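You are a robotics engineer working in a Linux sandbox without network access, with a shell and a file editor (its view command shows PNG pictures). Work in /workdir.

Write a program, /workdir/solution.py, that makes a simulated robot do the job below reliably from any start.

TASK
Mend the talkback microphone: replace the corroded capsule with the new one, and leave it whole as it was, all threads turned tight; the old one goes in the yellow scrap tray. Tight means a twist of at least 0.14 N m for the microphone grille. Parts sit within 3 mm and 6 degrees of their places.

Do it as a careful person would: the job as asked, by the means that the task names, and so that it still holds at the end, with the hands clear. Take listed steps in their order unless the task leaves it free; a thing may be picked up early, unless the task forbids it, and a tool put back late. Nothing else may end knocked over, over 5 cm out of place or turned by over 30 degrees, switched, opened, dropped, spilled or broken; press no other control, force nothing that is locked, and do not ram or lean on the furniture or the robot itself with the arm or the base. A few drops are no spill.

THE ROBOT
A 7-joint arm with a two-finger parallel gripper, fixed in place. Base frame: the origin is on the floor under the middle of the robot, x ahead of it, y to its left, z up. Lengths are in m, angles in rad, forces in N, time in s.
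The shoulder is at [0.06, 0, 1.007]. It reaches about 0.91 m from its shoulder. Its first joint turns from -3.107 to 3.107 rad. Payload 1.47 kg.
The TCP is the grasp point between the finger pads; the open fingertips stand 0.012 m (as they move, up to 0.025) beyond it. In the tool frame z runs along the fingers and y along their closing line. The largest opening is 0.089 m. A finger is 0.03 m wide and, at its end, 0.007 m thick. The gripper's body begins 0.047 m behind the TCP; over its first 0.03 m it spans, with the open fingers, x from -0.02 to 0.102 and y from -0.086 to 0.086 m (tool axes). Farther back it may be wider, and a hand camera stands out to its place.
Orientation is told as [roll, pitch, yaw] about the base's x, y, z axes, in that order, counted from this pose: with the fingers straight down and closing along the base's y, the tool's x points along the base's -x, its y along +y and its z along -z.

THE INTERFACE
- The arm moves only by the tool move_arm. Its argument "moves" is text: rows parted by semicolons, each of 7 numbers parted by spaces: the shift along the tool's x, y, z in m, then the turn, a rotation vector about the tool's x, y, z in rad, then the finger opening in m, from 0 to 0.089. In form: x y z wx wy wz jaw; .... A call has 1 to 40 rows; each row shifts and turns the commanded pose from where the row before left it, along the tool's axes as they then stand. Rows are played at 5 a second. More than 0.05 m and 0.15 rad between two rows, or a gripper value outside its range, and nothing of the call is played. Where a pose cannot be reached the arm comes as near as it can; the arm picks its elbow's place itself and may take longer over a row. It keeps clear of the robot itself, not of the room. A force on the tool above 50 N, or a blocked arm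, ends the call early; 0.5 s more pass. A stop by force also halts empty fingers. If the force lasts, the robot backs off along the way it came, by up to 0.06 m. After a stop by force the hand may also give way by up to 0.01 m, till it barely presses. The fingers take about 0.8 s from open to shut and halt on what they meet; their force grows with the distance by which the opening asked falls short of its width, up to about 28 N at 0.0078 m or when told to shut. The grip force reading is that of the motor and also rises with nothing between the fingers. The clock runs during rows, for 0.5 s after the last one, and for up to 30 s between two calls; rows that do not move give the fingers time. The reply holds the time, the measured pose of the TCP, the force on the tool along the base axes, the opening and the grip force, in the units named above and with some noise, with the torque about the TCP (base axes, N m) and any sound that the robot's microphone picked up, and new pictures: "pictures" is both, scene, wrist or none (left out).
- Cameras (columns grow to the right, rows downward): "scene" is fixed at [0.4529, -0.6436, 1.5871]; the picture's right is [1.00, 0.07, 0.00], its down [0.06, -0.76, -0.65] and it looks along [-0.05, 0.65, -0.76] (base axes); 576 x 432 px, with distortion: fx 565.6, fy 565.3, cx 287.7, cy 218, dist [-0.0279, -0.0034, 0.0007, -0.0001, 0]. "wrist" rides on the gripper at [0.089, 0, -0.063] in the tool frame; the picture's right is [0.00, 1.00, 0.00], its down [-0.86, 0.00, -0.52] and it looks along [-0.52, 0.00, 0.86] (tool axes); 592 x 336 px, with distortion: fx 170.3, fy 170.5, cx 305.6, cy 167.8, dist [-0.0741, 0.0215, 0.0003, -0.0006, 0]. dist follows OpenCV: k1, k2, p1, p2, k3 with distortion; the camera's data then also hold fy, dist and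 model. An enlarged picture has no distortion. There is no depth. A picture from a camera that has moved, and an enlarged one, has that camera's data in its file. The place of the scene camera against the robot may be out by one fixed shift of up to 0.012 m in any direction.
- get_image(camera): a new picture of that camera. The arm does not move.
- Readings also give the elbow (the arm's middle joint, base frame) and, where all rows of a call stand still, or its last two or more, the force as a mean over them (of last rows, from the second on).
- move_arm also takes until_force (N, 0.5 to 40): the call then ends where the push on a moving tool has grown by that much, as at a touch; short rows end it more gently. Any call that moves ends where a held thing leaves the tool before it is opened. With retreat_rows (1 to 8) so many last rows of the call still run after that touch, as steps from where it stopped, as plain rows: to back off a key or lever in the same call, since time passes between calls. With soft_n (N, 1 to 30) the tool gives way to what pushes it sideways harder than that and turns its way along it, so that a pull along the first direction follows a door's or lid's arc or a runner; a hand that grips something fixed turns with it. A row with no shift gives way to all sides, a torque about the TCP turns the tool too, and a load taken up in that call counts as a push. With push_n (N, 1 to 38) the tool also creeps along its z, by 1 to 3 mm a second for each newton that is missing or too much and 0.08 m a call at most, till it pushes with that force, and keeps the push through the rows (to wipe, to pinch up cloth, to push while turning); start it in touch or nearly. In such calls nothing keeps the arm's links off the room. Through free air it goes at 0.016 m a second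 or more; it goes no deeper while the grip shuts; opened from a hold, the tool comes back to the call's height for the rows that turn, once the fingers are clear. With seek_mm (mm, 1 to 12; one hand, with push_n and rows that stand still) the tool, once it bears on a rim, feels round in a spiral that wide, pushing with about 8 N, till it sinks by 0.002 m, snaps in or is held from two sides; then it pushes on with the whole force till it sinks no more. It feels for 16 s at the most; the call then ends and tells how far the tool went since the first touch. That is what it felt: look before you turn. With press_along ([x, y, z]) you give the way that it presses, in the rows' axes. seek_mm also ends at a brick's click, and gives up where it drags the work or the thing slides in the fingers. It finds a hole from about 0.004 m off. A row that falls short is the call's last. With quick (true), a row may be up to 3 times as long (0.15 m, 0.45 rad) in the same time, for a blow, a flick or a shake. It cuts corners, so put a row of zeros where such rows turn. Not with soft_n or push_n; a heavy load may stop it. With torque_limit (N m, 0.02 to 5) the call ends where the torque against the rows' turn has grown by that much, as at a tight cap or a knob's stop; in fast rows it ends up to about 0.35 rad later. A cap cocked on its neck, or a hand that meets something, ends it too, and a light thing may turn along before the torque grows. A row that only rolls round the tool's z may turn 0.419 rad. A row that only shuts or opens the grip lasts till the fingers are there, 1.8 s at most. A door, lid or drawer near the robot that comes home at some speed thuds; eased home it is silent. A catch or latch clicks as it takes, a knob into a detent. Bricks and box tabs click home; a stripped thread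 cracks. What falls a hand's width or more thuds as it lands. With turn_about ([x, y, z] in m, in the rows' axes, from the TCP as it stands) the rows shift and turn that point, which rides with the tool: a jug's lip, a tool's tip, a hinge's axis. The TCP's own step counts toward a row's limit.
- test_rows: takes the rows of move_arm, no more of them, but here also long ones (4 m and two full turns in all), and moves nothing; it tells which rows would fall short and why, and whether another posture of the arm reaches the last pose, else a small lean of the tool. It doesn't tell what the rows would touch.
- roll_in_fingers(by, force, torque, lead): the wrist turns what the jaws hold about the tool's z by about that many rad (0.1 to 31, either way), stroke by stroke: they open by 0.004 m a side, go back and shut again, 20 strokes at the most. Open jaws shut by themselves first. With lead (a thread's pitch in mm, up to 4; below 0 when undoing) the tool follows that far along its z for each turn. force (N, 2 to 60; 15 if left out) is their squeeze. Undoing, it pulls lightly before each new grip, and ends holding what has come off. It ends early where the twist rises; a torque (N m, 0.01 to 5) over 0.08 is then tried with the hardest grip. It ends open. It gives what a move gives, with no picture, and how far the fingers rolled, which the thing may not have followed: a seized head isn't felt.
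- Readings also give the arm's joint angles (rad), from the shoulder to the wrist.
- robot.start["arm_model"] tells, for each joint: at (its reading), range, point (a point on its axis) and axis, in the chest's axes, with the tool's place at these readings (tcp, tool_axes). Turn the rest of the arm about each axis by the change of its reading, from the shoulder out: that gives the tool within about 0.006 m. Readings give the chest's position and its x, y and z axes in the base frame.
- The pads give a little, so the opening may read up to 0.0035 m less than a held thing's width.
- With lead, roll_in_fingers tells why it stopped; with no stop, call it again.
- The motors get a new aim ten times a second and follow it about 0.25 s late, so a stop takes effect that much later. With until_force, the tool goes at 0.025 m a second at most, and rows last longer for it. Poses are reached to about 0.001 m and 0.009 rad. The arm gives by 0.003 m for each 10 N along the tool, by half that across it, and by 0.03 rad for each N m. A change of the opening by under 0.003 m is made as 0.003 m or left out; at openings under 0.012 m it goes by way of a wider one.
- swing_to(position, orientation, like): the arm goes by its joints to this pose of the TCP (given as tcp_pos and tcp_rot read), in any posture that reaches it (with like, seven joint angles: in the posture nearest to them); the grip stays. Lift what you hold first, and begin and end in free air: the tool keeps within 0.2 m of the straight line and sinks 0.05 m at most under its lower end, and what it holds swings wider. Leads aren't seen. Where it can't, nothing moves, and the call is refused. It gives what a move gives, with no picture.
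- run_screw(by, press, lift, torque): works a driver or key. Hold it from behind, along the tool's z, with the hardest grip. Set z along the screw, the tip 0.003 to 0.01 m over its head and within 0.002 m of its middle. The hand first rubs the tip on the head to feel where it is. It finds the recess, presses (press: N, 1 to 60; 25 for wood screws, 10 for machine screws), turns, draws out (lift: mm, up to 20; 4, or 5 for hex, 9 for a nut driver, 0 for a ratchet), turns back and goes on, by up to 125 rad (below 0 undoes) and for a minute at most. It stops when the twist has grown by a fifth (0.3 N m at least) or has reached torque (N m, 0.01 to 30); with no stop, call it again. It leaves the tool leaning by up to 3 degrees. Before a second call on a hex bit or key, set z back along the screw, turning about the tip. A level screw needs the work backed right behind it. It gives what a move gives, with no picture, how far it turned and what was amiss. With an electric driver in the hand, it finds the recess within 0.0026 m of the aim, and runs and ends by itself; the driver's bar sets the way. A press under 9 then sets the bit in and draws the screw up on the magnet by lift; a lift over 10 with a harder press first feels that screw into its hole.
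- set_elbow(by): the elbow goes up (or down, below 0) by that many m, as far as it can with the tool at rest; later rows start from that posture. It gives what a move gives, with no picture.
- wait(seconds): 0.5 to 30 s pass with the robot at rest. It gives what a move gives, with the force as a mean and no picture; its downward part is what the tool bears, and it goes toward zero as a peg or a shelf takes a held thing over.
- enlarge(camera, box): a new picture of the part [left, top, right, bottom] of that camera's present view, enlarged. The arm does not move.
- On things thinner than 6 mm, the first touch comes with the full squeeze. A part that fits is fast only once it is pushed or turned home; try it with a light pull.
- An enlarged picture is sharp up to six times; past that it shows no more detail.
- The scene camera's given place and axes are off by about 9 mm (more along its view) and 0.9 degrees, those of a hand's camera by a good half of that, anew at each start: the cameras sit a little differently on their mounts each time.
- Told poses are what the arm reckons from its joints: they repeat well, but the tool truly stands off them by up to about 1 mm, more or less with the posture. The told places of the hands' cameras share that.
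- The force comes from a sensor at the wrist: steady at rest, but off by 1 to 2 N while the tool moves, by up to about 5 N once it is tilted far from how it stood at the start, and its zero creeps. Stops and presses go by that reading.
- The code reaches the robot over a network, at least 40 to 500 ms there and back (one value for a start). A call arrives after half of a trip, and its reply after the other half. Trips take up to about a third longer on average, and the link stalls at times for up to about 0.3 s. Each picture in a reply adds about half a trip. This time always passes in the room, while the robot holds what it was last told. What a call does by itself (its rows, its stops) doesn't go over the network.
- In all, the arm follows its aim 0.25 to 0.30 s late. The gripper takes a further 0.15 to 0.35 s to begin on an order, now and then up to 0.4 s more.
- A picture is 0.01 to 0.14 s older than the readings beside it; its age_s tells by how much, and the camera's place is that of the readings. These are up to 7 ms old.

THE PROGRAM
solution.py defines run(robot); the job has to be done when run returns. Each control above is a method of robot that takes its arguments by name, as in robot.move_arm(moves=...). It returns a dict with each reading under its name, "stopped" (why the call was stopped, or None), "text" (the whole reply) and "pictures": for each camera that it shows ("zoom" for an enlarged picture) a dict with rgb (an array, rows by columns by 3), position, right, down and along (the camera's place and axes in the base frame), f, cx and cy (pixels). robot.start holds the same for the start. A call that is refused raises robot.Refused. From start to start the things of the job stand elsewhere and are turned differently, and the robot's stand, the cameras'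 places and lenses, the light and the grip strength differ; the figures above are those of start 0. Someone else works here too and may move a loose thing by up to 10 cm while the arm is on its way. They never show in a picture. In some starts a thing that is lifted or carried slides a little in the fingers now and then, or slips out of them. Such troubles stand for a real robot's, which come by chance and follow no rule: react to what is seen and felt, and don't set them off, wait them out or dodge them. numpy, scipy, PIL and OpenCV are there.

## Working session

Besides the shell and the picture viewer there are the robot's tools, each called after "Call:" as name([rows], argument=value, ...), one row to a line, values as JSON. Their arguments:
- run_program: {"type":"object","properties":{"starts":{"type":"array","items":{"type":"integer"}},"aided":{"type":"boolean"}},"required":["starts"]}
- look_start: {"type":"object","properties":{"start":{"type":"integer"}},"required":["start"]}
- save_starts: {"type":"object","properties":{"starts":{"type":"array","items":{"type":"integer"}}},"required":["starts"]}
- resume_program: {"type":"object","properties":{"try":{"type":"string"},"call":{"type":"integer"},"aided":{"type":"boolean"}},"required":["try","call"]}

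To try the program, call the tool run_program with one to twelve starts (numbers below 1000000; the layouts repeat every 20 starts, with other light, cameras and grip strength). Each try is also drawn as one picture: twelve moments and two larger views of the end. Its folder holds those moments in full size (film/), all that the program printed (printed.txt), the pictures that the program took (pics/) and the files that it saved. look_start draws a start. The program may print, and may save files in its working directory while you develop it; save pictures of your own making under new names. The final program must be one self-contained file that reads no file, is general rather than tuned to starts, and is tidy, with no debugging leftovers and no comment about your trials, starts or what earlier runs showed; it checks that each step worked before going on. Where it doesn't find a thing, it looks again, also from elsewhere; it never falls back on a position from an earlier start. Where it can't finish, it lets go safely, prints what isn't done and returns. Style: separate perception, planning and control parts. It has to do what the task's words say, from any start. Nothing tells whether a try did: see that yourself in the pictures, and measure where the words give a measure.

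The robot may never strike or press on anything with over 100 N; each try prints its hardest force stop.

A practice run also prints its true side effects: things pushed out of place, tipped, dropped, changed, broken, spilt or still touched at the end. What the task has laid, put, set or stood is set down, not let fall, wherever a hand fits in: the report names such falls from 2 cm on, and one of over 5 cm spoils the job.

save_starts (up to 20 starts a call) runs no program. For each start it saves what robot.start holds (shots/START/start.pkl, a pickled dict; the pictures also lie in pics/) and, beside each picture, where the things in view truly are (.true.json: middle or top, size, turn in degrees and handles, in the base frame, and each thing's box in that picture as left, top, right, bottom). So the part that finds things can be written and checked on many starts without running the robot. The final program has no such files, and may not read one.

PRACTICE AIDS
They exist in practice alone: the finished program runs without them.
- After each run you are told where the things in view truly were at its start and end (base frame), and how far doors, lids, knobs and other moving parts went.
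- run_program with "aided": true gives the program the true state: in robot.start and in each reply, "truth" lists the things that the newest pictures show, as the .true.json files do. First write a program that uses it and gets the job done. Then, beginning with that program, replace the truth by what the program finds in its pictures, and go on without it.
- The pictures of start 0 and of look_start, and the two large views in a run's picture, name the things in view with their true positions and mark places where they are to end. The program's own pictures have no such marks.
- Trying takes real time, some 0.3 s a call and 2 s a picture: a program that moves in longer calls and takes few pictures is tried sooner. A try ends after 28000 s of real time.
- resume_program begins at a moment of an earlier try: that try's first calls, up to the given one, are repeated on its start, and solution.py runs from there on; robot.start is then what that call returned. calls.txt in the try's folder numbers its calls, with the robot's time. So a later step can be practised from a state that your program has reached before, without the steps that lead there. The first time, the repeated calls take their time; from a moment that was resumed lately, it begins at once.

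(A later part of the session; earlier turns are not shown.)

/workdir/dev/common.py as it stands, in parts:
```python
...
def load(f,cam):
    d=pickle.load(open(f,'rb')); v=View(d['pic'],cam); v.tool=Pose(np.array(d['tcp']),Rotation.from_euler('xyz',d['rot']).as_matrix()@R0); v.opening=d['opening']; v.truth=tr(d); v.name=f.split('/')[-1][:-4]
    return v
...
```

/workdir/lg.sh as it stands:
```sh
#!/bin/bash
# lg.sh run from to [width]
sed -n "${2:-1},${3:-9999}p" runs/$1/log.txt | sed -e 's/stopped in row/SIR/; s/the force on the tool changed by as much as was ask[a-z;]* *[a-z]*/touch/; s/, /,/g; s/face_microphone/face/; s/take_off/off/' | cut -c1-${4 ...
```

Call:
run_program(starts=[224,225,227,228,229,230,232,233], aided=true)

```text
start 224: the program ran to its end; ended at 537 s after 269 calls; force stops 0; side effects: none; picture: runs/020_start224/film.png
truly, at the start (base frame, m): talkback microphone middle [0.555, -0.341, 0.916], turned -139.0 degrees; new capsule middle [0.383, -0.482, 0.865], turned 45.0 degrees; microphone grille middle [0.555, -0.341, 0.996], turned -139.0 degrees; yellow scrap tray top [0.615, -0.205, 0.854], turned -135.0 degrees; yellow scrap tray middle [0.615, -0.205, 0.862], turned -135.0 degrees
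truly, at the end (base frame, m): talkback microphone middle [0.554, -0.341, 0.916], turned -140.0 degrees; microphone grille middle [0.554, -0.341, 0.996], turned -132.0 degrees; corroded capsule middle [0.616, -0.207, 0.869], turned -160.0 degrees; yellow scrap tray top [0.616, -0.205, 0.854], turned -135.0 degrees; vacuum tube middle [0.694, -0.381, 0.884], turned -135.0 degrees; vacuum tube middle [0.726, -0.348, 0.884], turned -135.0 degrees; yellow scrap tray middle [0.616, -0.205, 0.862], turned -135.0 degrees; pickup bobbin middle [0.587, -0.488, 0.858], turned 35.0 degrees; tube tester test button middle [0.764, -0.473, 0.934], slid to -0.0 (shut 0.0, open 0.003); vacuum tube middle [0.759, -0.316, 0.884], turned -135.0 degrees; pickup winder reset button middle [0.66, -0.568, 0.924], slid to -0.0 (shut 0.0, open 0.003); tube holder block middle [0.743, -0.332, 0.86], turned -45.0 degrees; pickup winder start button middle [0.632, -0.596, 0.924], slid to -0.0 (shut 0.0, open 0.003); vacuum tube middle [0.791, -0.283, 0.884], turned -135.0 degrees; pickup bobbin middle [0.516, -0.558, 0.858], turned 49.0 degrees; tube tester heater knob middle [0.849, -0.396, 0.939], turned to 0.0 degrees (shut 0.0, open 270.0)
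truly, parts that move: tube tester test button slides from 0 (shut) to 3 (open) mm: -0 at the start, -0 to -0 on the way, -0 at the end; pickup winder reset button slides from 0 (shut) to 3 (open) mm: -0 at the start, -0 to -0 on the way, -0 at the end; pickup winder start button slides from 0 (shut) to 3 (open) mm: -0 at the start, -0 to -0 on the way, -0 at the end; tube tester heater knob turns from 0 (shut) to 270 (open) degrees: 0 at the start, 0 to 0 on the way, 0 at the end; pickup winder turns knob turns from 0 (shut) to 270 (open) degrees: 0 at the start, 0 to 0 on the way, 0 at the end; pickup winder speed knob turns from 0 (shut) to 270 (open) degrees: 0 at the start, 0 to 0 on the way, 0 at the end; tube tester power switch turns from 0 (shut) to 50 (open) degrees: -0 at the start, -0 to -0 on the way, -0 at the end; pickup winder faceplate turns from 0 (shut) to 360 (open) degrees: 0 at the start, 0 to 0 on the way, 0 at the end
The grille is tight at 0.21 N m.
The microphone is mended.
 calls 269 pics 41 t 537.2 cpu 15

start 225: the program ran to its end; ended at 646 s after 330 calls; force stops 0; side effects: none; picture: runs/020_start225/film.png
truly, at the start (base frame, m): talkback microphone middle [0.631, -0.194, 0.916], turned 158.0 degrees; new capsule middle [0.434, -0.194, 0.865], turned -155.0 degrees; microphone grille middle [0.631, -0.194, 0.996], turned 158.0 degrees; yellow scrap tray top [0.721, -0.028, 0.854], turned -135.0 degrees
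truly, at the end (base frame, m): talkback microphone middle [0.631, -0.194, 0.916], turned 158.0 degrees; microphone grille middle [0.631, -0.194, 0.996], turned -37.0 degrees; corroded capsule middle [0.722, -0.025, 0.869], turned -49.0 degrees; yellow scrap tray top [0.722, -0.028, 0.854], turned -135.0 degrees; vacuum tube middle [0.8, -0.204, 0.884], turned -135.0 degrees; pickup bobbin middle [0.693, -0.311, 0.858], turned 35.0 degrees; pickup winder reset button middle [0.766, -0.391, 0.924], slid to -0.0 (shut 0.0, open 0.003); vacuum tube middle [0.832, -0.171, 0.884], turned -135.0 degrees; pickup winder start button middle [0.738, -0.419, 0.924], slid to -0.0 (shut 0.0, open 0.003); tube tester test button middle [0.87, -0.297, 0.934], slid to -0.0 (shut 0.0, open 0.003); pickup bobbin middle [0.622, -0.382, 0.858], turned 49.0 degrees; yellow scrap tray middle [0.722, -0.028, 0.862], turned -135.0 degrees; vacuum tube middle [0.865, -0.139, 0.884], turned -135.0 degrees; tube holder block middle [0.849, -0.155, 0.86], turned -45.0 degrees; pickup winder turns knob middle [0.711, -0.47, 0.929], turned to 0.0 degrees (shut 0.0, open 270.0); vacuum tube middle [0.897, -0.106, 0.884], turned -135.0 degrees
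truly, parts that move: tube tester test button slides from 0 (shut) to 3 (open) mm: -0 at the start, -0 to -0 on the way, -0 at the end; pickup winder turns knob turns from 0 (shut) to 270 (open) degrees: 0 at the start, 0 to 0 on the way, 0 at the end; tube tester heater knob turns from 0 (shut) to 270 (open) degrees: 0 at the start, 0 to 0 on the way, 0 at the end; pickup winder reset button slides from 0 (shut) to 3 (open) mm: -0 at the start, -0 to -0 on the way, -0 at the end; tube tester power switch turns from 0 (shut) to 50 (open) degrees: -0 at the start, -0 to -0 on the way, -0 at the end; pickup winder start button slides from 0 (shut) to 3 (open) mm: -0 at the start, -0 to -0 on the way, -0 at the end; pickup winder speed knob turns from 0 (shut) to 270 (open) degrees: 0 at the start, 0 to 0 on the way, 0 at the end; pickup winder faceplate turns from 0 (shut) to 360 (open) degrees: 0 at the start, 0 to 0 on the way, 0 at the end
Setback: the liner is not seated.
The grille is tight at 0.21 N m.
The microphone is mended.
 calls 330 pics 61 t 646.3 cpu 30

start 227: the program ran to its end; ended at 656 s after 306 calls; force stops 0; side effects: none; picture: runs/020_start227/film.png
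truly, at the start (base frame, m): talkback microphone middle [0.551, -0.23, 0.916], turned -122.0 degrees; new capsule middle [0.513, -0.387, 0.865], turned 68.0 degrees; microphone grille middle [0.551, -0.23, 0.996], turned -122.0 degrees; yellow scrap tray top [0.686, -0.134, 0.854], turned -135.0 degrees; yellow scrap tray middle [0.686, -0.134, 0.862], turned -135.0 degrees
truly, at the end (base frame, m): talkback microphone middle [0.551, -0.23, 0.916], turned -122.0 degrees; microphone grille middle [0.551, -0.23, 0.996], turned -1.0 degrees; corroded capsule middle [0.686, -0.133, 0.869], turned -145.0 degrees; yellow scrap tray top [0.687, -0.134, 0.854], turned -135.0 degrees; yellow scrap tray middle [0.687, -0.134, 0.862], turned -135.0 degrees; vacuum tube middle [0.765, -0.31, 0.884], turned -135.0 degrees; pickup bobbin middle [0.658, -0.417, 0.858], turned 35.0 degrees; vacuum tube middle [0.797, -0.278, 0.884], turned -135.0 degrees; vacuum tube middle [0.83, -0.245, 0.884], turned -135.0 degrees; pickup bobbin middle [0.587, -0.488, 0.858], turned 49.0 degrees; tube holder block middle [0.813, -0.261, 0.86], turned -45.0 degrees; pickup winder reset button middle [0.731, -0.497, 0.924], slid to -0.0 (shut 0.0, open 0.003); tube tester test button middle [0.835, -0.403, 0.934], slid to -0.0 (shut 0.0, open 0.003); pickup winder start button middle [0.702, -0.525, 0.924], slid to -0.0 (shut 0.0, open 0.003); vacuum tube middle [0.862, -0.212, 0.884], turned -135.0 degrees; pickup winder turns knob middle [0.676, -0.576, 0.929], turned to 0.0 degrees (shut 0.0, open 270.0)
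truly, parts that move: pickup winder reset button slides from 0 (shut) to 3 (open) mm: -0 at the start, -0 to -0 on the way, -0 at the end; tube tester test button slides from 0 (shut) to 3 (open) mm: -0 at the start, -0 to -0 on the way, -0 at the end; pickup winder start button slides from 0 (shut) to 3 (open) mm: -0 at the start, -0 to -0 on the way, -0 at the end; pickup winder turns knob turns from 0 (shut) to 270 (open) degrees: 0 at the start, 0 to 0 on the way, 0 at the end; pickup winder speed knob turns from 0 (shut) to 270 (open) degrees: 0 at the start, 0 to 0 on the way, 0 at the end; pickup winder power switch turns from 0 (shut) to 50 (open) degrees: -0 at the start, -0 to -0 on the way, -0 at the end; soldering station heat knob turns from 0 (shut) to 270 (open) degrees: 0 at the start, 0 to 0 on the way, 0 at the end; tube tester heater knob turns from 0 (shut) to 270 (open) degrees: 0 at the start, 0 to 0 on the way, 0 at the end
Setback: the liner is not where it was.
The grille is tight at 0.21 N m.
The microphone is mended.
 calls 306 pics 53 t 656.3 cpu 17

start 228: the program ran to its end; ended at 623 s after 268 calls; force stops 0; side effects: none; picture: runs/020_start228/film.png
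truly, at the start (base frame, m): talkback microphone middle [0.56, -0.326, 0.916], turned -179.0 degrees; new capsule middle [0.445, -0.4, 0.865], turned 142.0 degrees; microphone grille middle [0.56, -0.326, 0.996], turned -179.0 degrees; yellow scrap tray top [0.686, -0.205, 0.854], turned -135.0 degrees; yellow scrap tray middle [0.686, -0.205, 0.862], turned -135.0 degrees
truly, at the end (base frame, m): talkback microphone middle [0.56, -0.326, 0.916], turned -179.0 degrees; microphone grille middle [0.56, -0.326, 0.996], turned 30.0 degrees; corroded capsule middle [0.688, -0.205, 0.869], turned 161.0 degrees; yellow scrap tray top [0.686, -0.205, 0.854], turned -135.0 degrees; vacuum tube middle [0.765, -0.381, 0.884], turned -135.0 degrees; yellow scrap tray middle [0.686, -0.205, 0.862], turned -135.0 degrees; pickup bobbin middle [0.658, -0.488, 0.858], turned 35.0 degrees; vacuum tube middle [0.797, -0.348, 0.884], turned -135.0 degrees; pickup bobbin middle [0.587, -0.558, 0.858], turned 49.0 degrees; pickup winder reset button middle [0.731, -0.568, 0.924], slid to -0.0 (shut 0.0, open 0.003); vacuum tube middle [0.83, -0.316, 0.884], turned -135.0 degrees; pickup winder start button middle [0.702, -0.596, 0.924], slid to -0.0 (shut 0.0, open 0.003); tube tester test button middle [0.835, -0.473, 0.934], slid to -0.0 (shut 0.0, open 0.003); tube holder block middle [0.813, -0.332, 0.86], turned -45.0 degrees; vacuum tube middle [0.862, -0.283, 0.884], turned -135.0 degrees; pickup winder turns knob middle [0.676, -0.647, 0.929], turned to 0.0 degrees (shut 0.0, open 270.0)
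truly, parts that move: pickup winder reset button slides from 0 (shut) to 3 (open) mm: -0 at the start, -0 to -0 on the way, -0 at the end; pickup winder start button slides from 0 (shut) to 3 (open) mm: -0 at the start, -0 to -0 on the way, -0 at the end; tube tester test button slides from 0 (shut) to 3 (open) mm: -0 at the start, -0 to -0 on the way, -0 at the end; pickup winder turns knob turns from 0 (shut) to 270 (open) degrees: 0 at the start, 0 to 0 on the way, 0 at the end; pickup winder power switch turns from 0 (shut) to 50 (open) degrees: -0 at the start, -0 to -0 on the way, -0 at the end; pickup winder speed knob turns from 0 (shut) to 270 (open) degrees: 0 at the start, 0 to 0 on the way, 0 at the end; tube tester heater knob turns from 0 (shut) to 270 (open) degrees: 0 at the start, 0 to 0 on the way, 0 at the end; tube tester power switch turns from 0 (shut) to 50 (open) degrees: -0 at the start, -0 to -0 on the way, -0 at the end
The grille is tight at 0.24 N m.
The microphone is mended.
 calls 268 pics 41 t 622.6 cpu 14

start 229: the program ran to its end; ended at 578 s after 277 calls; force stops 0; side effects: none; picture: runs/020_start229/film.png
truly, at the start (base frame, m): talkback microphone middle [0.615, -0.195, 0.916], turned -140.0 degrees; new capsule middle [0.58, -0.297, 0.865], turned 59.0 degrees; microphone grille middle [0.615, -0.195, 0.996], turned -140.0 degrees; yellow scrap tray top [0.686, -0.063, 0.854], turned -135.0 degrees; pickup bobbin middle [0.587, -0.417, 0.858], turned 49.0 degrees; pickup bobbin middle [0.658, -0.346, 0.858], turned 35.0 degrees; copper wire spool middle [0.513, -0.491, 0.87], turned -45.0 degrees
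truly, at the end (base frame, m): talkback microphone middle [0.614, -0.195, 0.916], turned -140.0 degrees; microphone grille middle [0.614, -0.195, 0.996], turned -102.0 degrees; corroded capsule middle [0.687, -0.064, 0.869], turned 11.0 degrees; yellow scrap tray top [0.686, -0.063, 0.854], turned -135.0 degrees; vacuum tube middle [0.764, -0.239, 0.884], turned -135.0 degrees; vacuum tube middle [0.797, -0.207, 0.884], turned -135.0 degrees; yellow scrap tray middle [0.686, -0.063, 0.862], turned -135.0 degrees; pickup bobbin middle [0.658, -0.346, 0.858], turned 35.0 degrees; tube tester test button middle [0.835, -0.332, 0.934], slid to -0.0 (shut 0.0, open 0.003); vacuum tube middle [0.83, -0.174, 0.884], turned -135.0 degrees; pickup winder reset button middle [0.731, -0.426, 0.924], slid to -0.0 (shut 0.0, open 0.003); tube holder block middle [0.813, -0.191, 0.86], turned -45.0 degrees; pickup winder start button middle [0.702, -0.454, 0.924], slid to -0.0 (shut 0.0, open 0.003); pickup bobbin middle [0.587, -0.417, 0.858], turned 49.0 degrees; vacuum tube middle [0.862, -0.142, 0.884], turned -135.0 degrees; tube tester heater knob middle [0.919, -0.254, 0.939], turned to 0.0 degrees (shut 0.0, open 270.0)
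truly, parts that move: tube tester test button slides from 0 (shut) to 3 (open) mm: -0 at the start, -0 to -0 on the way, -0 at the end; pickup winder reset button slides from 0 (shut) to 3 (open) mm: -0 at the start, -0 to -0 on the way, -0 at the end; pickup winder start button slides from 0 (shut) to 3 (open) mm: -0 at the start, -0 to -0 on the way, -0 at the end; tube tester heater knob turns from 0 (shut) to 270 (open) degrees: 0 at the start, 0 to 0 on the way, 0 at the end; pickup winder turns knob turns from 0 (shut) to 270 (open) degrees: 0 at the start, 0 to 0 on the way, 0 at the end; pickup winder speed knob turns from 0 (shut) to 270 (open) degrees: 0 at the start, 0 to 0 on the way, 0 at the end; tube tester power switch turns from 0 (shut) to 50 (open) degrees: -0 at the start, -0 to -0 on the way, -0 at the end
The grille is tight at 0.21 N m.
The microphone is mended.
 calls 277 pics 42 t 578.2 cpu 15

start 230: the program ran to its end; ended at 504 s after 268 calls; force stops 0; side effects: none; picture: runs/020_start230/film.png
truly, at the start (base frame, m): talkback microphone middle [0.532, -0.352, 0.916], turned -124.0 degrees; new capsule middle [0.496, -0.179, 0.865], turned 16.0 degrees; microphone grille middle [0.532, -0.352, 0.996], turned -124.0 degrees; yellow scrap tray top [0.651, -0.169, 0.854], turned -135.0 degrees
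truly, at the end (base frame, m): talkback microphone middle [0.532, -0.352, 0.916], turned -124.0 degrees; microphone grille middle [0.532, -0.352, 0.996], turned -50.0 degrees; corroded capsule middle [0.652, -0.169, 0.869], turned -137.0 degrees; yellow scrap tray top [0.651, -0.169, 0.854], turned -135.0 degrees; pickup bobbin middle [0.622, -0.452, 0.858], turned 35.0 degrees; vacuum tube middle [0.729, -0.345, 0.884], turned -135.0 degrees; pickup winder reset button middle [0.695, -0.532, 0.924], slid to -0.0 (shut 0.0, open 0.003); pickup bobbin middle [0.552, -0.523, 0.858], turned 49.0 degrees; pickup winder start button middle [0.667, -0.56, 0.924], slid to -0.0 (shut 0.0, open 0.003); vacuum tube middle [0.762, -0.313, 0.884], turned -135.0 degrees; tube tester test button middle [0.799, -0.438, 0.934], slid to -0.0 (shut 0.0, open 0.003); pickup winder turns knob middle [0.64, -0.611, 0.929], turned to 0.0 degrees (shut 0.0, open 270.0); yellow scrap tray middle [0.651, -0.169, 0.862], turned -135.0 degrees; copper wire spool middle [0.478, -0.597, 0.87], turned -45.0 degrees; vacuum tube middle [0.794, -0.28, 0.884], turned -135.0 degrees; pickup winder speed knob middle [0.598, -0.654, 0.929], turned to 0.0 degrees (shut 0.0, open 270.0)
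truly, parts that move: pickup winder reset button slides from 0 (shut) to 3 (open) mm: -0 at the start, -0 to -0 on the way, -0 at the end; pickup winder start button slides from 0 (shut) to 3 (open) mm: -0 at the start, -0 to -0 on the way, -0 at the end; pickup winder turns knob turns from 0 (shut) to 270 (open) degrees: 0 at the start, 0 to 0 on the way, 0 at the end; tube tester test button slides from 0 (shut) to 3 (open) mm: -0 at the start, -0 to -0 on the way, -0 at the end; pickup winder speed knob turns from 0 (shut) to 270 (open) degrees: 0 at the start, 0 to 0 on the way, 0 at the end; pickup winder power switch turns from 0 (shut) to 50 (open) degrees: -0 at the start, -0 to -0 on the way, -0 at the end; tube tester heater knob turns from 0 (shut) to 270 (open) degrees: 0 at the start, 0 to 0 on the way, 0 at the end; tube tester power switch turns from 0 (shut) to 50 (open) degrees: -0 at the start, -0 to -0 on the way, -0 at the end
The grille is tight at 0.21 N m.
The microphone is mended.
 calls 268 pics 41 t 504.0 cpu 15

start 232: the program ran to its end; ended at 642 s after 290 calls; force stops 0; side effects: none; picture: runs/020_start232/film.png
truly, at the start (base frame, m): talkback microphone middle [0.301, -0.38, 0.916], turned -130.0 degrees; new capsule middle [0.299, -0.186, 0.865], turned -25.0 degrees; microphone grille middle [0.301, -0.38, 0.996], turned -130.0 degrees; yellow scrap tray top [0.401, -0.231, 0.854], turned -154.0 degrees; yellow scrap tray middle [0.401, -0.231, 0.862], turned -154.0 degrees
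truly, at the end (base frame, m): talkback microphone middle [0.301, -0.38, 0.916], turned -130.0 degrees; microphone grille middle [0.301, -0.38, 0.996], turned 75.0 degrees; corroded capsule middle [0.403, -0.23, 0.869], turned 14.0 degrees; yellow scrap tray top [0.402, -0.231, 0.854], turned -154.0 degrees; copper wire spool middle [0.336, -0.527, 0.87], turned -45.0 degrees; pickup bobbin middle [0.41, -0.452, 0.858], turned 49.0 degrees; pickup winder start button middle [0.526, -0.49, 0.924], slid to -0.0 (shut 0.0, open 0.003); pickup winder turns knob middle [0.499, -0.541, 0.929], turned to 0.0 degrees (shut 0.0, open 270.0); pickup winder speed knob middle [0.456, -0.583, 0.929], turned to 0.0 degrees (shut 0.0, open 270.0); pickup bobbin middle [0.481, -0.382, 0.858], turned 35.0 degrees; yellow scrap tray middle [0.402, -0.231, 0.862], turned -154.0 degrees; pickup winder power switch middle [0.416, -0.616, 0.934], turned to -0.0 degrees (shut 0.0, open 50.0); pickup winder reset button middle [0.554, -0.462, 0.924], slid to -0.0 (shut 0.0, open 0.003); cross screwdriver middle [0.269, -0.622, 0.865], turned -35.0 degrees; vacuum tube middle [0.588, -0.275, 0.884], turned -135.0 degrees; pickup winder middle [0.538, -0.58, 0.899], turned -135.0 degrees
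truly, parts that move: pickup winder start button slides from 0 (shut) to 3 (open) mm: -0 at the start, -0 to -0 on the way, -0 at the end; pickup winder turns knob turns from 0 (shut) to 270 (open) degrees: 0 at the start, 0 to 0 on the way, 0 at the end; pickup winder reset button slides from 0 (shut) to 3 (open) mm: -0 at the start, -0 to -0 on the way, -0 at the end; pickup winder speed knob turns from 0 (shut) to 270 (open) degrees: 0 at the start, 0 to 0 on the way, 0 at the end; pickup winder power switch turns from 0 (shut) to 50 (open) degrees: -0 at the start, -0 to -0 on the way, -0 at the end; tube tester test button slides from 0 (shut) to 3 (open) mm: -0 at the start, -0 to -0 on the way, -0 at the end; soldering station heat knob turns from 0 (shut) to 270 (open) degrees: 0 at the start, 0 to 0 on the way, 0 at the end; soldering station power switch turns from 0 (shut) to 50 (open) degrees: -0 at the start, -0 to -0 on the way, -0 at the end
Setback: the liner is not where it was.
The grille is tight at 0.23 N m.
The microphone is mended.
 calls 290 pics 47 t 642.0 cpu 19

start 233: the program ran to its end; ended at 657 s after 314 calls; force stops 0; side effects: none; picture: runs/020_start233/film.png
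truly, at the start (base frame, m): talkback microphone middle [0.485, -0.332, 0.916], turned 153.0 degrees; new capsule middle [0.417, -0.538, 0.865], turned 78.0 degrees; microphone grille middle [0.485, -0.332, 0.996], turned 153.0 degrees; yellow scrap tray top [0.615, -0.205, 0.854], turned -135.0 degrees
truly, at the end (base frame, m): talkback microphone middle [0.485, -0.332, 0.916], turned 153.0 degrees; foam liner middle [0.485, -0.332, 0.994], turned -135.0 degrees; microphone grille middle [0.439, -0.42, 0.878], turned 150.0 degrees; corroded capsule middle [0.609, -0.197, 0.869], turned 150.0 degrees; yellow scrap tray top [0.616, -0.205, 0.854], turned -135.0 degrees; pickup bobbin middle [0.516, -0.558, 0.858], turned 49.0 degrees; pickup bobbin middle [0.587, -0.488, 0.858], turned 35.0 degrees; pickup winder start button middle [0.632, -0.596, 0.924], slid to -0.0 (shut 0.0, open 0.003); copper wire spool middle [0.442, -0.633, 0.87], turned -45.0 degrees; pickup winder reset button middle [0.66, -0.568, 0.924], slid to -0.0 (shut 0.0, open 0.003); pickup winder turns knob middle [0.605, -0.647, 0.929], turned to 0.0 degrees (shut 0.0, open 270.0); vacuum tube middle [0.694, -0.381, 0.884], turned -135.0 degrees; pickup winder speed knob middle [0.562, -0.689, 0.929], turned to 0.0 degrees (shut 0.0, open 270.0); pickup winder power switch middle [0.522, -0.722, 0.934], turned to -0.0 degrees (shut 0.0, open 50.0); tube tester test button middle [0.764, -0.473, 0.934], slid to -0.0 (shut 0.0, open 0.003); vacuum tube middle [0.726, -0.348, 0.884], turned -135.0 degrees
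truly, parts that move: pickup winder reset button slides from 0 (shut) to 3 (open) mm: -0 at the start, -0 to -0 on the way, -0 at the end; pickup winder start button slides from 0 (shut) to 3 (open) mm: -0 at the start, -0 to -0 on the way, -0 at the end; tube tester test button slides from 0 (shut) to 3 (open) mm: -0 at the start, -0 to -0 on the way, -0 at the end; pickup winder turns knob turns from 0 (shut) to 270 (open) degrees: 0 at the start, 0 to 0 on the way, 0 at the end; pickup winder speed knob turns from 0 (shut) to 270 (open) degrees: 0 at the start, 0 to 0 on the way, 0 at the end; pickup winder power switch turns from 0 (shut) to 50 (open) degrees: -0 at the start, -0 to -0 on the way, -0 at the end
Setback: the grille is not where it was.
Setback: the grille is not where it was.
Setback: the grille is not where it was.
Setback: the grille is not where it was.
Setback: the grille is not where it was.
Setback: the grille is not where it was.
Not done: screw the grille on; turn the grille tight.
 calls 314 pics 66 t 657.3 cpu 30
```

```bash
cd /workdir; cat > ctx.sh <<'EOF'
#!/bin/bash
# ctx.sh run before after [nth] : the lines round a setback
n=$(grep -n "^Setback" runs/$1/log.txt | sed -n "${4:-1}p" | cut -d: -f1)
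./lg.sh $1 $((n-$2)) $((n+$3)) 400 | grep -v "align face" | sed -e 's/ Tz[^ ]*//; s/np.float64//g; s/ r\[-\?0.0[0-9]\?,-\?0.0[0-9]\?,/ y[/' | cut -c1-${5:-180}
EOF
chmod +x ctx.sh; ./ctx.sh 020_start233 12 0; echo; ./ctx.sh 020_start225 42 8; for s in 227 232; do ./ctx.sh 020_start$s 3 0; done; grep -h "offer .*left" runs/020_*/log.txt
```

```text
#207 t433 mount.feel_crown.rise.follow p[0.4851,-0.3319,1.0695] y[2.52] F[0.3,-0.6,-0.5] o0.0000 g22.6 j-0.10  
Done: put the liner back.
#208 t435 mount.fetch.pick.set_jaw p[0.4851,-0.3318,1.0699] y[2.52] F[0.3,-0.3,-0.5] o0.0788 g0.0 j-0.10  
#209 t440 find.visit.travel.follow p[0.3852,-0.4279,1.0695] y[-0.18] F[0.7,-0.5,-0.5] o0.0788 g0.0 j2.29  
#210 find.visit.inspect.close_up [269,90,344,169] 
    recognise inspect grille 0.78 [ 0.3834 -0.4266  0.8781] lean 0.00 yaw 0.00
#211 fetch.pick.look.wide  
    plan ('grille',array([ 0.3834,-0.4266, 0.8731]),array([1.32,0.  ]),'gap 0.042')
#212 t444 fetch.pick.travel.follow p[0.383,-0.4269,1.0696] y[1.33] F[0.5,-0.5,-0.2] o0.0788 g0.0 j0.81  
#213 t448 fetch.pick.travel.follow p[0.3834,-0.4256,0.9508] y[1.32] F[0.6,-0.2,-0.1] o0.0788 g0.0 j0.80   |gri [0.439,-0.42,0.878] y150 t0
#214 fetch.pick.inspect.close_up [258,116,355,222] 
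    recognise inspect grille 0.01 [ 0.3695 -0.4324  0.8767] lean 1.57 yaw 2.56
Setback: the grille is not where it was.

#198 t377 find.visit.travel.follow p[0.5869,-0.0648,1.0691] y[-2.96] F[0.1,-0.2,-0.5] o0.0612 g0.1 j-0.29  
#199 find.visit.inspect.close_up [274,93,340,163] 
    recognise inspect liner 0.97 [ 0.5863 -0.0628  0.8686] lean 0.00 yaw 0.00
#200 fetch.pick.look.wide  
    sweep take_stock grille n1 0.61 [ 0.5296 -0.2917  0.8493]
    plan ('liner',array([ 0.5863,-0.0628, 0.8756]),array([2.72,0.  ]),'gap 0.043')
#201 t379 fetch.pick.travel.follow p[0.5868,-0.0624,1.0704] y[2.72] F[0.2,-0.2,-0.2] o0.0612 g0.1 j0.33  
#202 t382 fetch.pick.travel.follow p[0.5859,-0.0624,0.933] y[2.73] F[0.1,-0.3,0.0] o0.0612 g0.1 j0.32  
#203 fetch.pick.inspect.close_up [262,128,353,231] 
    recognise inspect liner 0.98 [ 0.586  -0.0628  0.8686] lean 0.00 yaw 0.00
#204 t386 mount.fetch.pick.lower p[0.5858,-0.0626,0.8762] y[2.72] F[0.0,0.0,0.0] o0.0612 g0.1 j0.33  
#205 t388 fetch.pick.close_on.set_jaw p[0.5858,-0.0626,0.8763] y[2.72] F[0.1,-0.1,0.0] o0.0348 g1.6 j0.33   |foam [0.586,-0.063,0.869] y171 t0
#206 t389 fetch.pick.grip_across.set_jaw p[0.5858,-0.0626,0.8763] y[2.72] F[0.2,-0.1,0.0] o0.0488 g0.1 j0.33  
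#207 t390 fetch.pick.grip_across.roll p[0.5862,-0.0622,0.8761] y[-1.99] F[0.4,-0.3,-0.2] o0.0488 g0.1 j-1.19  
#208 t392 pick.grip_across.close_on.set_jaw p[0.5861,-0.0625,0.8758] y[-1.99] F[0.3,-0.2,-0.1] o0.0356 g1.7 j-1.19  
#209 t395 pick.hold.rise.follow p[0.5857,-0.0629,1.0698] y[-1.99] F[0.1,-0.1,-0.4] o0.0348 g0.1 j-1.24   |foam [0.587,-0.063,0.869] y171 t0
#210 t398 face.hover.travel.follow p[0.6316,-0.1933,1.0705] y[2.81] F[0.1,-0.5,-0.1] o0.0348 g0.0 j0.04  
#211 g.offer.face.close_up [269,123,345,215] 
#212 t400 slip_on.g.offer.lower p[0.6311,-0.1948,1.0354] y[2.81] F[-0.1,-0.1,-0.4] o0.0348 g0.1 j0.03  
#213 t401 g.offer.settle.follow p[0.6315,-0.1943,1.035] y[2.81] F[0.0,-0.2,0.0] o0.0348 g0.0 j0.04  
#214 t404 slip_on.g.offer.lower p[0.6318,-0.1946,0.9998] y[2.8] F[0.1,-0.3,0.4] o0.0348 g0.1 j0.04  
    offer liner left -0.0011 grip [-0.0003  0.      0.0265]
#215 t406 mount.let_go.set_jaw p[0.6318,-0.1945,0.9998] y[2.8] F[0.0,-0.3,-0.0] o0.0528 g0.0 j0.04  
#216 t407 mount.let_go.rise.follow p[0.6317,-0.1944,1.0685] y[2.8] F[0.0,-0.1,-0.1] o0.0528 g0.0 j0.04  
#217 t408 mount.feel_crown.set_jaw p[0.6317,-0.1944,1.0685] y[2.8] F[-0.0,-0.2,-0.1] o0.0596 g0.1 j0.04  
#218 t409 face.hover.travel.follow p[0.6313,-0.1929,1.0698] y[2.78] F[0.2,-0.4,0.0] o0.0596 g0.0 j0.06  
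#219 mount.feel_crown.face.close_up [269,123,345,216] 
#220 t412 feel_crown.g.touch_top.set_jaw p[0.6314,-0.1929,1.0698] y[2.78] F[0.1,-0.4,0.0] o0.0000 g20.0 j0.06  
#221 t415 feel_crown.g.touch_top.lower p[0.6308,-0.1948,1.0294] y[2.78] F[0.1,-0.3,0.6] o0.0000 g22.4 j0.06 ['SIR 13: touch'] 
#222 t416 feel_crown.g.touch_top.lower p[0.6308,-0.1948,1.0295] y[2.78] F[0.2,-0.5,0.4] o0.0000 g21.8 j0.06 ['SIR 2: touch'] 
    touch_top 1.0050 over bench 0.1557
#223 t417 mount.feel_crown.rise.follow p[0.6309,-0.1949,1.0686] y[2.78] F[-0.1,-0.4,-0.3] o0.0000 g20.6 j0.06  
Setback: the liner is not seated.
#224 t419 mount.feel_crown.set_jaw p[0.6312,-0.1942,1.0695] y[2.78] F[0.0,-0.4,-0.1] o0.0600 g0.2 j0.06  
#225 t420 face.hover.travel.follow p[0.6312,-0.1942,1.0695] y[2.76] F[0.2,-0.3,0.1] o0.0600 g0.0 j0.07  
#226 mount.feel_crown.face.close_up [268,123,344,216] 
#204 t425 fetch.pick.travel.follow p[0.4233,-0.424,0.9327] y[2.28] F[-0.5,0.4,0.3] o0.0604 g0.1 j-0.08   |foam [0.463,-0.39,0.871] y-131 t6
#205 fetch.pick.inspect.close_up [263,128,348,223]  |foam [0.465,-0.371,0.869] y-166 t0
    recognise inspect liner 0.02 [ 0.4236 -0.4436  0.8671] lean 1.57 yaw -0.79
Setback: the liner is not where it was.
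#182 t398 fetch.pick.travel.follow p[0.1698,-0.3334,0.9339] y[1.3] F[0.8,0.0,0.0] o0.0604 g0.1 j0.72   |foam [0.16,-0.274,0.869] y-164 t0
#183 fetch.pick.inspect.close_up [261,130,345,224] 
    recognise inspect liner 0.14 [ 0.1612 -0.3133  0.8679] lean 1.57 yaw -1.55
Setback: the liner is not where it was.
    offer new capsule left 0.0018 grip [0.0001 0.     0.028 ]
    offer liner left -0.0010 grip [0.0003 0.0001 0.0276]
    offer grille left 0.0046 grip [-0.0003 -0.0001  0.0239]
    offer new capsule left 0.0016 grip [ 0.0005 -0.      0.0283]
    offer liner left -0.0011 grip [-0.0003  0.      0.0265]
    offer liner left -0.0012 grip [-0.0001  0.      0.0264]
    offer grille left 0.0099 grip [ 0.0001 -0.0001  0.0235]
    offer new capsule left 0.0060 grip [-0.0003 -0.0001  0.0276]
    offer liner left 0.0200 grip [-0.0004  0.      0.0276]
    offer grille left 0.0042 grip [ 0.0001 -0.      0.0233]
    offer new capsule left 0.0013 grip [-0.0007 -0.0001  0.0282]
    offer liner left -0.0003 grip [ 0.0007 -0.      0.0267]
    offer grille left 0.0050 grip [ 0.0004 -0.      0.0236]
    offer new capsule left 0.0066 grip [-0.0001 -0.      0.0275]
    offer liner left 0.0013 grip [-0.0001 -0.0001  0.0255]
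    offer grille left 0.0045 grip [-0.0002  0.      0.0239]
    offer new capsule left 0.0012 grip [0.0004 0.     0.0274]
    offer liner left 0.0001 grip [ 0.0004 -0.      0.0261]
    offer grille left 0.0048 grip [-0.0004 -0.0002  0.0254]
    offer new capsule left 0.0015 grip [0.0002 0.0001 0.028 ]
    offer liner left -0.0001 grip [-0.     -0.0001  0.026 ]
    offer grille left 0.0048 grip [-0.0002 -0.      0.0236]
    offer new capsule left 0.0012 grip [0.0004 0.0001 0.028 ]
    offer liner left 0.0002 grip [0.    0.    0.026]
```

```bash
cd /workdir && ./ctx.sh 020_start233 0 45 1 200 | grep -v "feel_crown\|touch_top\|face"; echo; ./ctx.sh 020_start227 0 40 1 200 | grep -v "feel_crown\|touch_top\|face"
```

```text
Setback: the grille is not where it was.
#215 t450 clear_hand.set_jaw p[0.3832,-0.4258,0.9502] y[1.32] F[0.5,-0.3,-0.2] o0.0889 g0.0 j0.80  
#216 t452 clear_hand.rise.follow p[0.3826,-0.4265,1.0702] y[1.32] F[0.4,-0.5,-0.3] o0.0889 g0.1 j0.82  
#224 t466 mount.fetch.pick.set_jaw p[0.4854,-0.332,1.069] y[1.65] F[0.3,-0.5,-0.2] o0.0785 g0.0 j0.77  
#225 t470 find.visit.travel.follow p[0.3835,-0.4264,1.0691] y[-0.18] F[0.4,-0.4,-0.4] o0.0785 g0.0 j2.30  
#226 find.visit.inspect.close_up [268,91,343,170] 
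    recognise inspect grille 0.07 [ 0.4118 -0.424   0.8781] lean 3.14 yaw 0.00
#227 t478 pick.find.travel.follow p[0.3832,-0.4262,1.0692] y[-2.46] F[0.3,-0.4,-0.3] o0.0785 g0.1 j-1.65  
#228 pick.find.look.wide  
    guesses ('grille',[(0.59,[0.407,-0.431],(1.6)),(0.43,[0.492,-0.335],(1.6)),(0.42,[0.303,-0.242],(1.6)),(0.33,[0.415,-0.682],(1.6)),(0.29,[0.472,-0.54],(1.6)),(0.26,[0.038,-0.531],(1.6))])
#229 t483 find.visit.travel.follow p[0.4345,-0.4241,1.0703] y[2.59] F[0.3,-0.4,-0.2] o0.0785 g0.1 j-0.37  
#230 find.visit.inspect.close_up [266,91,350,175] 
    recognise inspect grille 0.73 [ 0.4397 -0.42    0.8781] lean 0.00 yaw 0.00
#231 fetch.pick.look.wide  
    sweep take_stock scrap tray n1 0.69 [ 0.6156 -0.2085  0.8495]
    plan ('grille',array([ 0.4397,-0.42  , 0.8731]),array([1.11,0.  ]),'gap 0.011')
#232 t488 fetch.pick.travel.follow p[0.4397,-0.4198,1.0691] y[1.11] F[0.6,-0.4,0.1] o0.0785 g0.1 j1.08  
#233 t491 fetch.pick.travel.follow p[0.4399,-0.4199,0.9504] y[1.11] F[0.5,-0.4,-0.1] o0.0785 g0.0 j1.05  
#234 fetch.pick.inspect.close_up [258,116,355,224] 
    recognise inspect grille 0.31 [ 0.4465 -0.4045  0.8781] lean 3.14 yaw 0.00
Setback: the grille is not where it was.
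#235 t494 clear_hand.set_jaw p[0.4399,-0.4202,0.9509] y[1.1] F[0.4,-0.4,-0.1] o0.0889 g0.0 j1.06  
#236 t496 clear_hand.rise.follow p[0.4403,-0.42,1.0697] y[1.1] F[0.5,-0.5,-0.3] o0.0889 g0.1 j1.08  

Setback: the liner is not where it was.
#206 t427 clear_hand.set_jaw p[0.4233,-0.4239,0.9331] y[2.28] F[-0.5,0.1,0.3] o0.0724 g0.0 j-0.08   |foam [0.472,-0.364,0.869] y-167 t0
#207 t429 clear_hand.rise.follow p[0.4236,-0.4239,1.0689] y[2.28] F[-0.4,0.0,0.1] o0.0724 g0.0 j-0.07  
#215 t445 mount.fetch.pick.set_jaw p[0.5509,-0.2299,1.0691] y[2.77] F[-0.5,0.1,0.3] o0.0608 g0.1 j-0.08  
#216 t450 find.visit.travel.follow p[0.423,-0.4242,1.0681] y[-0.12] F[-0.4,0.3,0.0] o0.0608 g0.0 j2.28  
#217 find.visit.inspect.close_up [272,94,336,162] 
    recognise inspect liner 0.01 [ 0.4227 -0.4507  0.8671] lean 1.57 yaw -2.36
#218 t458 pick.find.travel.follow p[0.4239,-0.4247,1.0683] y[-2.41] F[-0.2,0.1,0.1] o0.0608 g0.0 j-1.62  
#219 pick.find.look.wide  
    guesses ('liner',[(0.86,[0.47,-0.362],(0.0)),(0.65,[0.51,-0.55],(3.1)),(0.32,[0.398,-0.585],(1.6))])
#220 t463 find.visit.travel.follow p[0.4703,-0.3623,1.0688] y[2.71] F[-0.5,0.3,0.8] o0.0608 g0.0 j-0.33  
#221 find.visit.inspect.close_up [273,94,336,162] 
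    recognise inspect liner 0.90 [ 0.4704 -0.3633  0.868 ] lean 0.00 yaw 0.00
#222 fetch.pick.look.wide  
    sweep take_stock grille n1 0.79 [ 0.4433 -0.3169  0.8487]
    plan ('liner',array([ 0.4704,-0.3633, 0.875 ]),array([2.12,0.  ]),'gap 0.020')
#223 t466 fetch.pick.travel.follow p[0.4706,-0.3625,1.069] y[2.12] F[-0.3,0.0,0.7] o0.0608 g0.0 j0.26  
#224 t469 fetch.pick.travel.follow p[0.4701,-0.3627,0.9327] y[2.12] F[-0.3,0.0,0.3] o0.0608 g0.2 j0.23  
#225 fetch.pick.inspect.close_up [263,127,349,223] 
    recognise inspect liner 0.93 [ 0.4702 -0.3633  0.868 ] lean 0.00 yaw 0.00
#226 t474 mount.fetch.pick.lower p[0.47,-0.3638,0.8753] y[2.12] F[-0.5,0.0,0.3] o0.0608 g0.0 j0.22  
#227 t476 fetch.pick.close_on.set_jaw p[0.4705,-0.3638,0.8763] y[2.12] F[-0.4,-0.0,0.5] o0.0328 g1.6 j0.22   |foam [0.471,-0.365,0.869] y-166 t0
#228 t479 pick.hold.rise.follow p[0.4703,-0.363,1.0687] y[2.11] F[-0.5,0.3,0.3] o0.0328 g1.4 j0.25   |foam [0.471,-0.364,1.061] y-166 t0
```

```bash
cd /workdir && python - <<'EOF'
import pickle, cv2, numpy as np
ims=[]
for f in ['runs/020_start233/234_inspect.pkl','runs/020_start233/230_inspect.pkl','runs/020_start233/228_look.pkl']:
    d=pickle.load(open(f,'rb')); im=d['pic']['rgb']; ims.append(cv2.resize(im,(int(im.shape[1]*336/im.shape[0]),336)))
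cv2.imwrite('/tmp/a.png',np.hstack(ims)[...,::-1])
EOF
```

```text
(no output)
```

View /tmp/a.png

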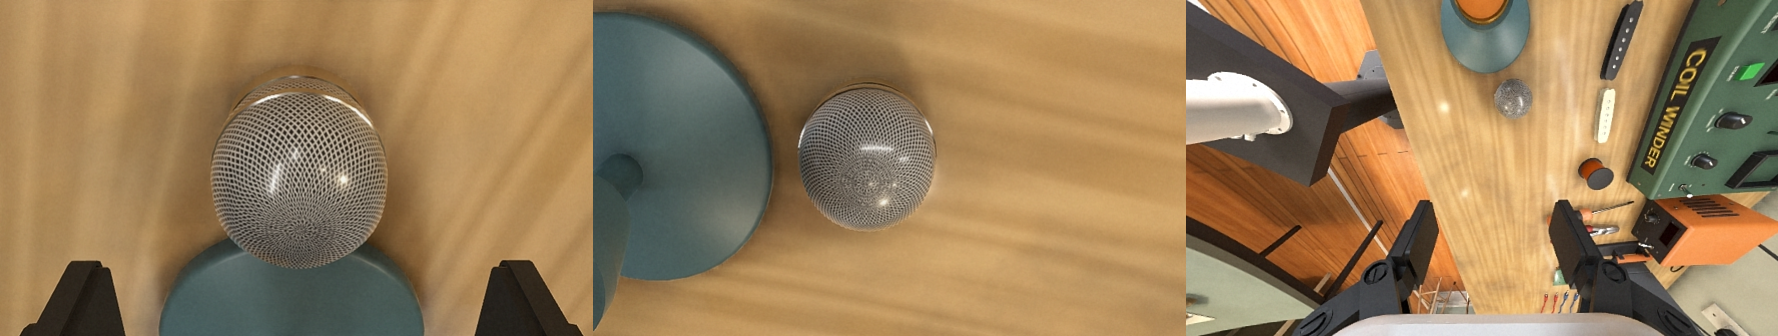

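```bash
cd /workdir && ./ctx.sh 020_start227 -38 60 1 200 | grep -v "feel_crown\|face"; grep -h "close_on.set_jaw" runs/020_*/log.txt | grep -o "o0.03[0-9]* g[0-9.]*" | tr '\n' ';'
```

```text
o0.0356 g2.5;o0.0349 g1.0;o0.0356 g1.9;o0.0368 g5.4;o0.0348 g1.6;o0.0356 g1.7;o0.0352 g1.1;o0.0352 g0.8;o0.0368 g5.1;o0.0328 g1.6;o0.0367 g7.0;o0.0343 g1.4;o0.0348 g1.4;o0.0368 g6.3;o0.0348 g0.8;o0.0344 g1.6;o0.0368 g5.2;o0.0339 g0.6;o0.0339 g1.6;o0.0360 g4.8;o0.0348 g1.0;o0.0352 g1.3;o0.0364 g3.6;o0.0346 g0.6;o0.0349 g0.8;./ctx.sh: line 4: n--38: arithmetic syntax error in expression (error token is "38")
```

```bash
cd /workdir && sed -i 's/\$((n-\$2))/$((n-($2)))/' ctx.sh; ./ctx.sh 020_start227 -38 62 1 200 | grep -v "feel_crown\|face"; grep -h -A1 "close_on.set_jaw.*o0.036" runs/020_*/log.txt | sed -e 's/ Tz[^ ]*//; s/ r\[[^]]*\]//' | cut -c1-140 | head -12
```

```text
#231 t484 slip_on.g.offer.lower p[0.5517,-0.2296,1.0354] y[2.7] F[-0.3,0.0,0.2] o0.0328 g1.7 j-0.01   |foam [0.553,-0.23,1.028] y-132 t1
#232 t486 g.offer.settle.follow p[0.5505,-0.2306,1.0358] y[2.7] F[-0.3,0.2,0.3] o0.0328 g1.7 j-0.02   |foam [0.552,-0.231,1.029] y-132 t1
#233 t487 g.offer.settle.follow p[0.5518,-0.2295,1.0351] y[2.7] F[-0.1,0.2,0.4] o0.0328 g1.5 j-0.01   |foam [0.553,-0.23,1.028] y-132 t1
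#234 t488 g.offer.settle.follow p[0.5513,-0.2306,1.0347] y[2.7] F[-0.4,0.2,0.4] o0.0328 g1.6 j-0.01   |foam [0.552,-0.231,1.028] y-132 t1
#235 t489 g.offer.settle.follow p[0.5512,-0.2302,1.0364] y[2.7] F[-0.3,0.0,0.3] o0.0328 g1.7 j-0.02   |foam [0.552,-0.23,1.029] y-132 t0
#236 t491 slip_on.g.offer.lower p[0.5506,-0.2299,1.0307] y[2.7] F[-0.3,0.1,0.1] o0.0352 g5.7 j-0.02 ['SIR 4: touch']  |foam [0.553,-0.231,1.024] y-131 t5
#237 t492 slip_on.g.offer.lower p[0.5513,-0.2301,1.0232] y[2.7] F[-0.5,0.4,0.2] o0.0356 g3.3 j-0.02 ['SIR 4: touch']  |foam [0.554,-0.231,1.017] y-131 t7
#238 t494 slip_on.g.offer.lower p[0.5512,-0.2297,1.0208] y[2.7] F[-0.1,0.2,0.1] o0.0356 g3.0 j-0.01 ['SIR 3: touch']  |foam [0.553,-0.231,1.014] y-130 t7
    offer liner left 0.0200 grip [-0.0004  0.      0.0276]
#239 t496 mount.let_go.set_jaw p[0.5512,-0.2297,1.021] y[2.7] F[-0.3,0.2,0.4] o0.0524 g0.1 j-0.01   |foam [0.552,-0.23,0.994] y-122 t0
#240 t497 mount.let_go.rise.follow p[0.5513,-0.2301,1.0687] y[2.7] F[-0.2,0.2,0.2] o0.0524 g0.1 j-0.01  
#79 t169 take_off.seize.close_on.set_jaw p[0.6313, -0.195, 1.0001] F[0.1, 0.1, 0.1] o0.0368 g5.4 j-0.04   |foam [0.63, -0.195, 0.994] y158 t
#80 t170 take_off.hold.rise.follow p[0.6319, -0.1951, 1.0691] F[0.0, 0.0, -0.1] o0.0368 g5.0 j-0.04   |foam [0.631, -0.195, 1.063] y158 t0
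--
#73 t172 take_off.seize.close_on.set_jaw p[0.5505, -0.2299, 1.0004] F[-0.1, 0.1, 0.2] o0.0368 g5.1 j-0.01  
#74 t173 take_off.hold.rise.follow p[0.5501, -0.2298, 1.0683] F[0.0, -0.2, -0.1] o0.0368 g5.1 j-0.01   |foam [0.551, -0.23, 1.062] y-122 t0
--
#73 t179 take_off.seize.close_on.set_jaw p[0.56, -0.3253, 1.0013] F[-0.2, -0.1, 0.7] o0.0367 g7.0 j-0.02   |foam [0.56, -0.325, 0.994] y-179
#74 t181 take_off.hold.rise.follow p[0.5597, -0.3246, 1.0684] F[-0.4, -0.2, 0.4] o0.0367 g6.5 j-0.02   |foam [0.559, -0.325, 1.061] y-179 t0
--
#73 t166 take_off.seize.close_on.set_jaw p[0.615, -0.1957, 1.0013] F[0.0, 0.1, 0.6] o0.0368 g6.3 j0.03  
#74 t168 take_off.hold.rise.follow p[0.6151, -0.1961, 1.0698] F[-0.1, 0.4, 0.5] o0.0368 g6.2 j0.03   |foam [0.615, -0.196, 1.062] y-140 t0
--
```

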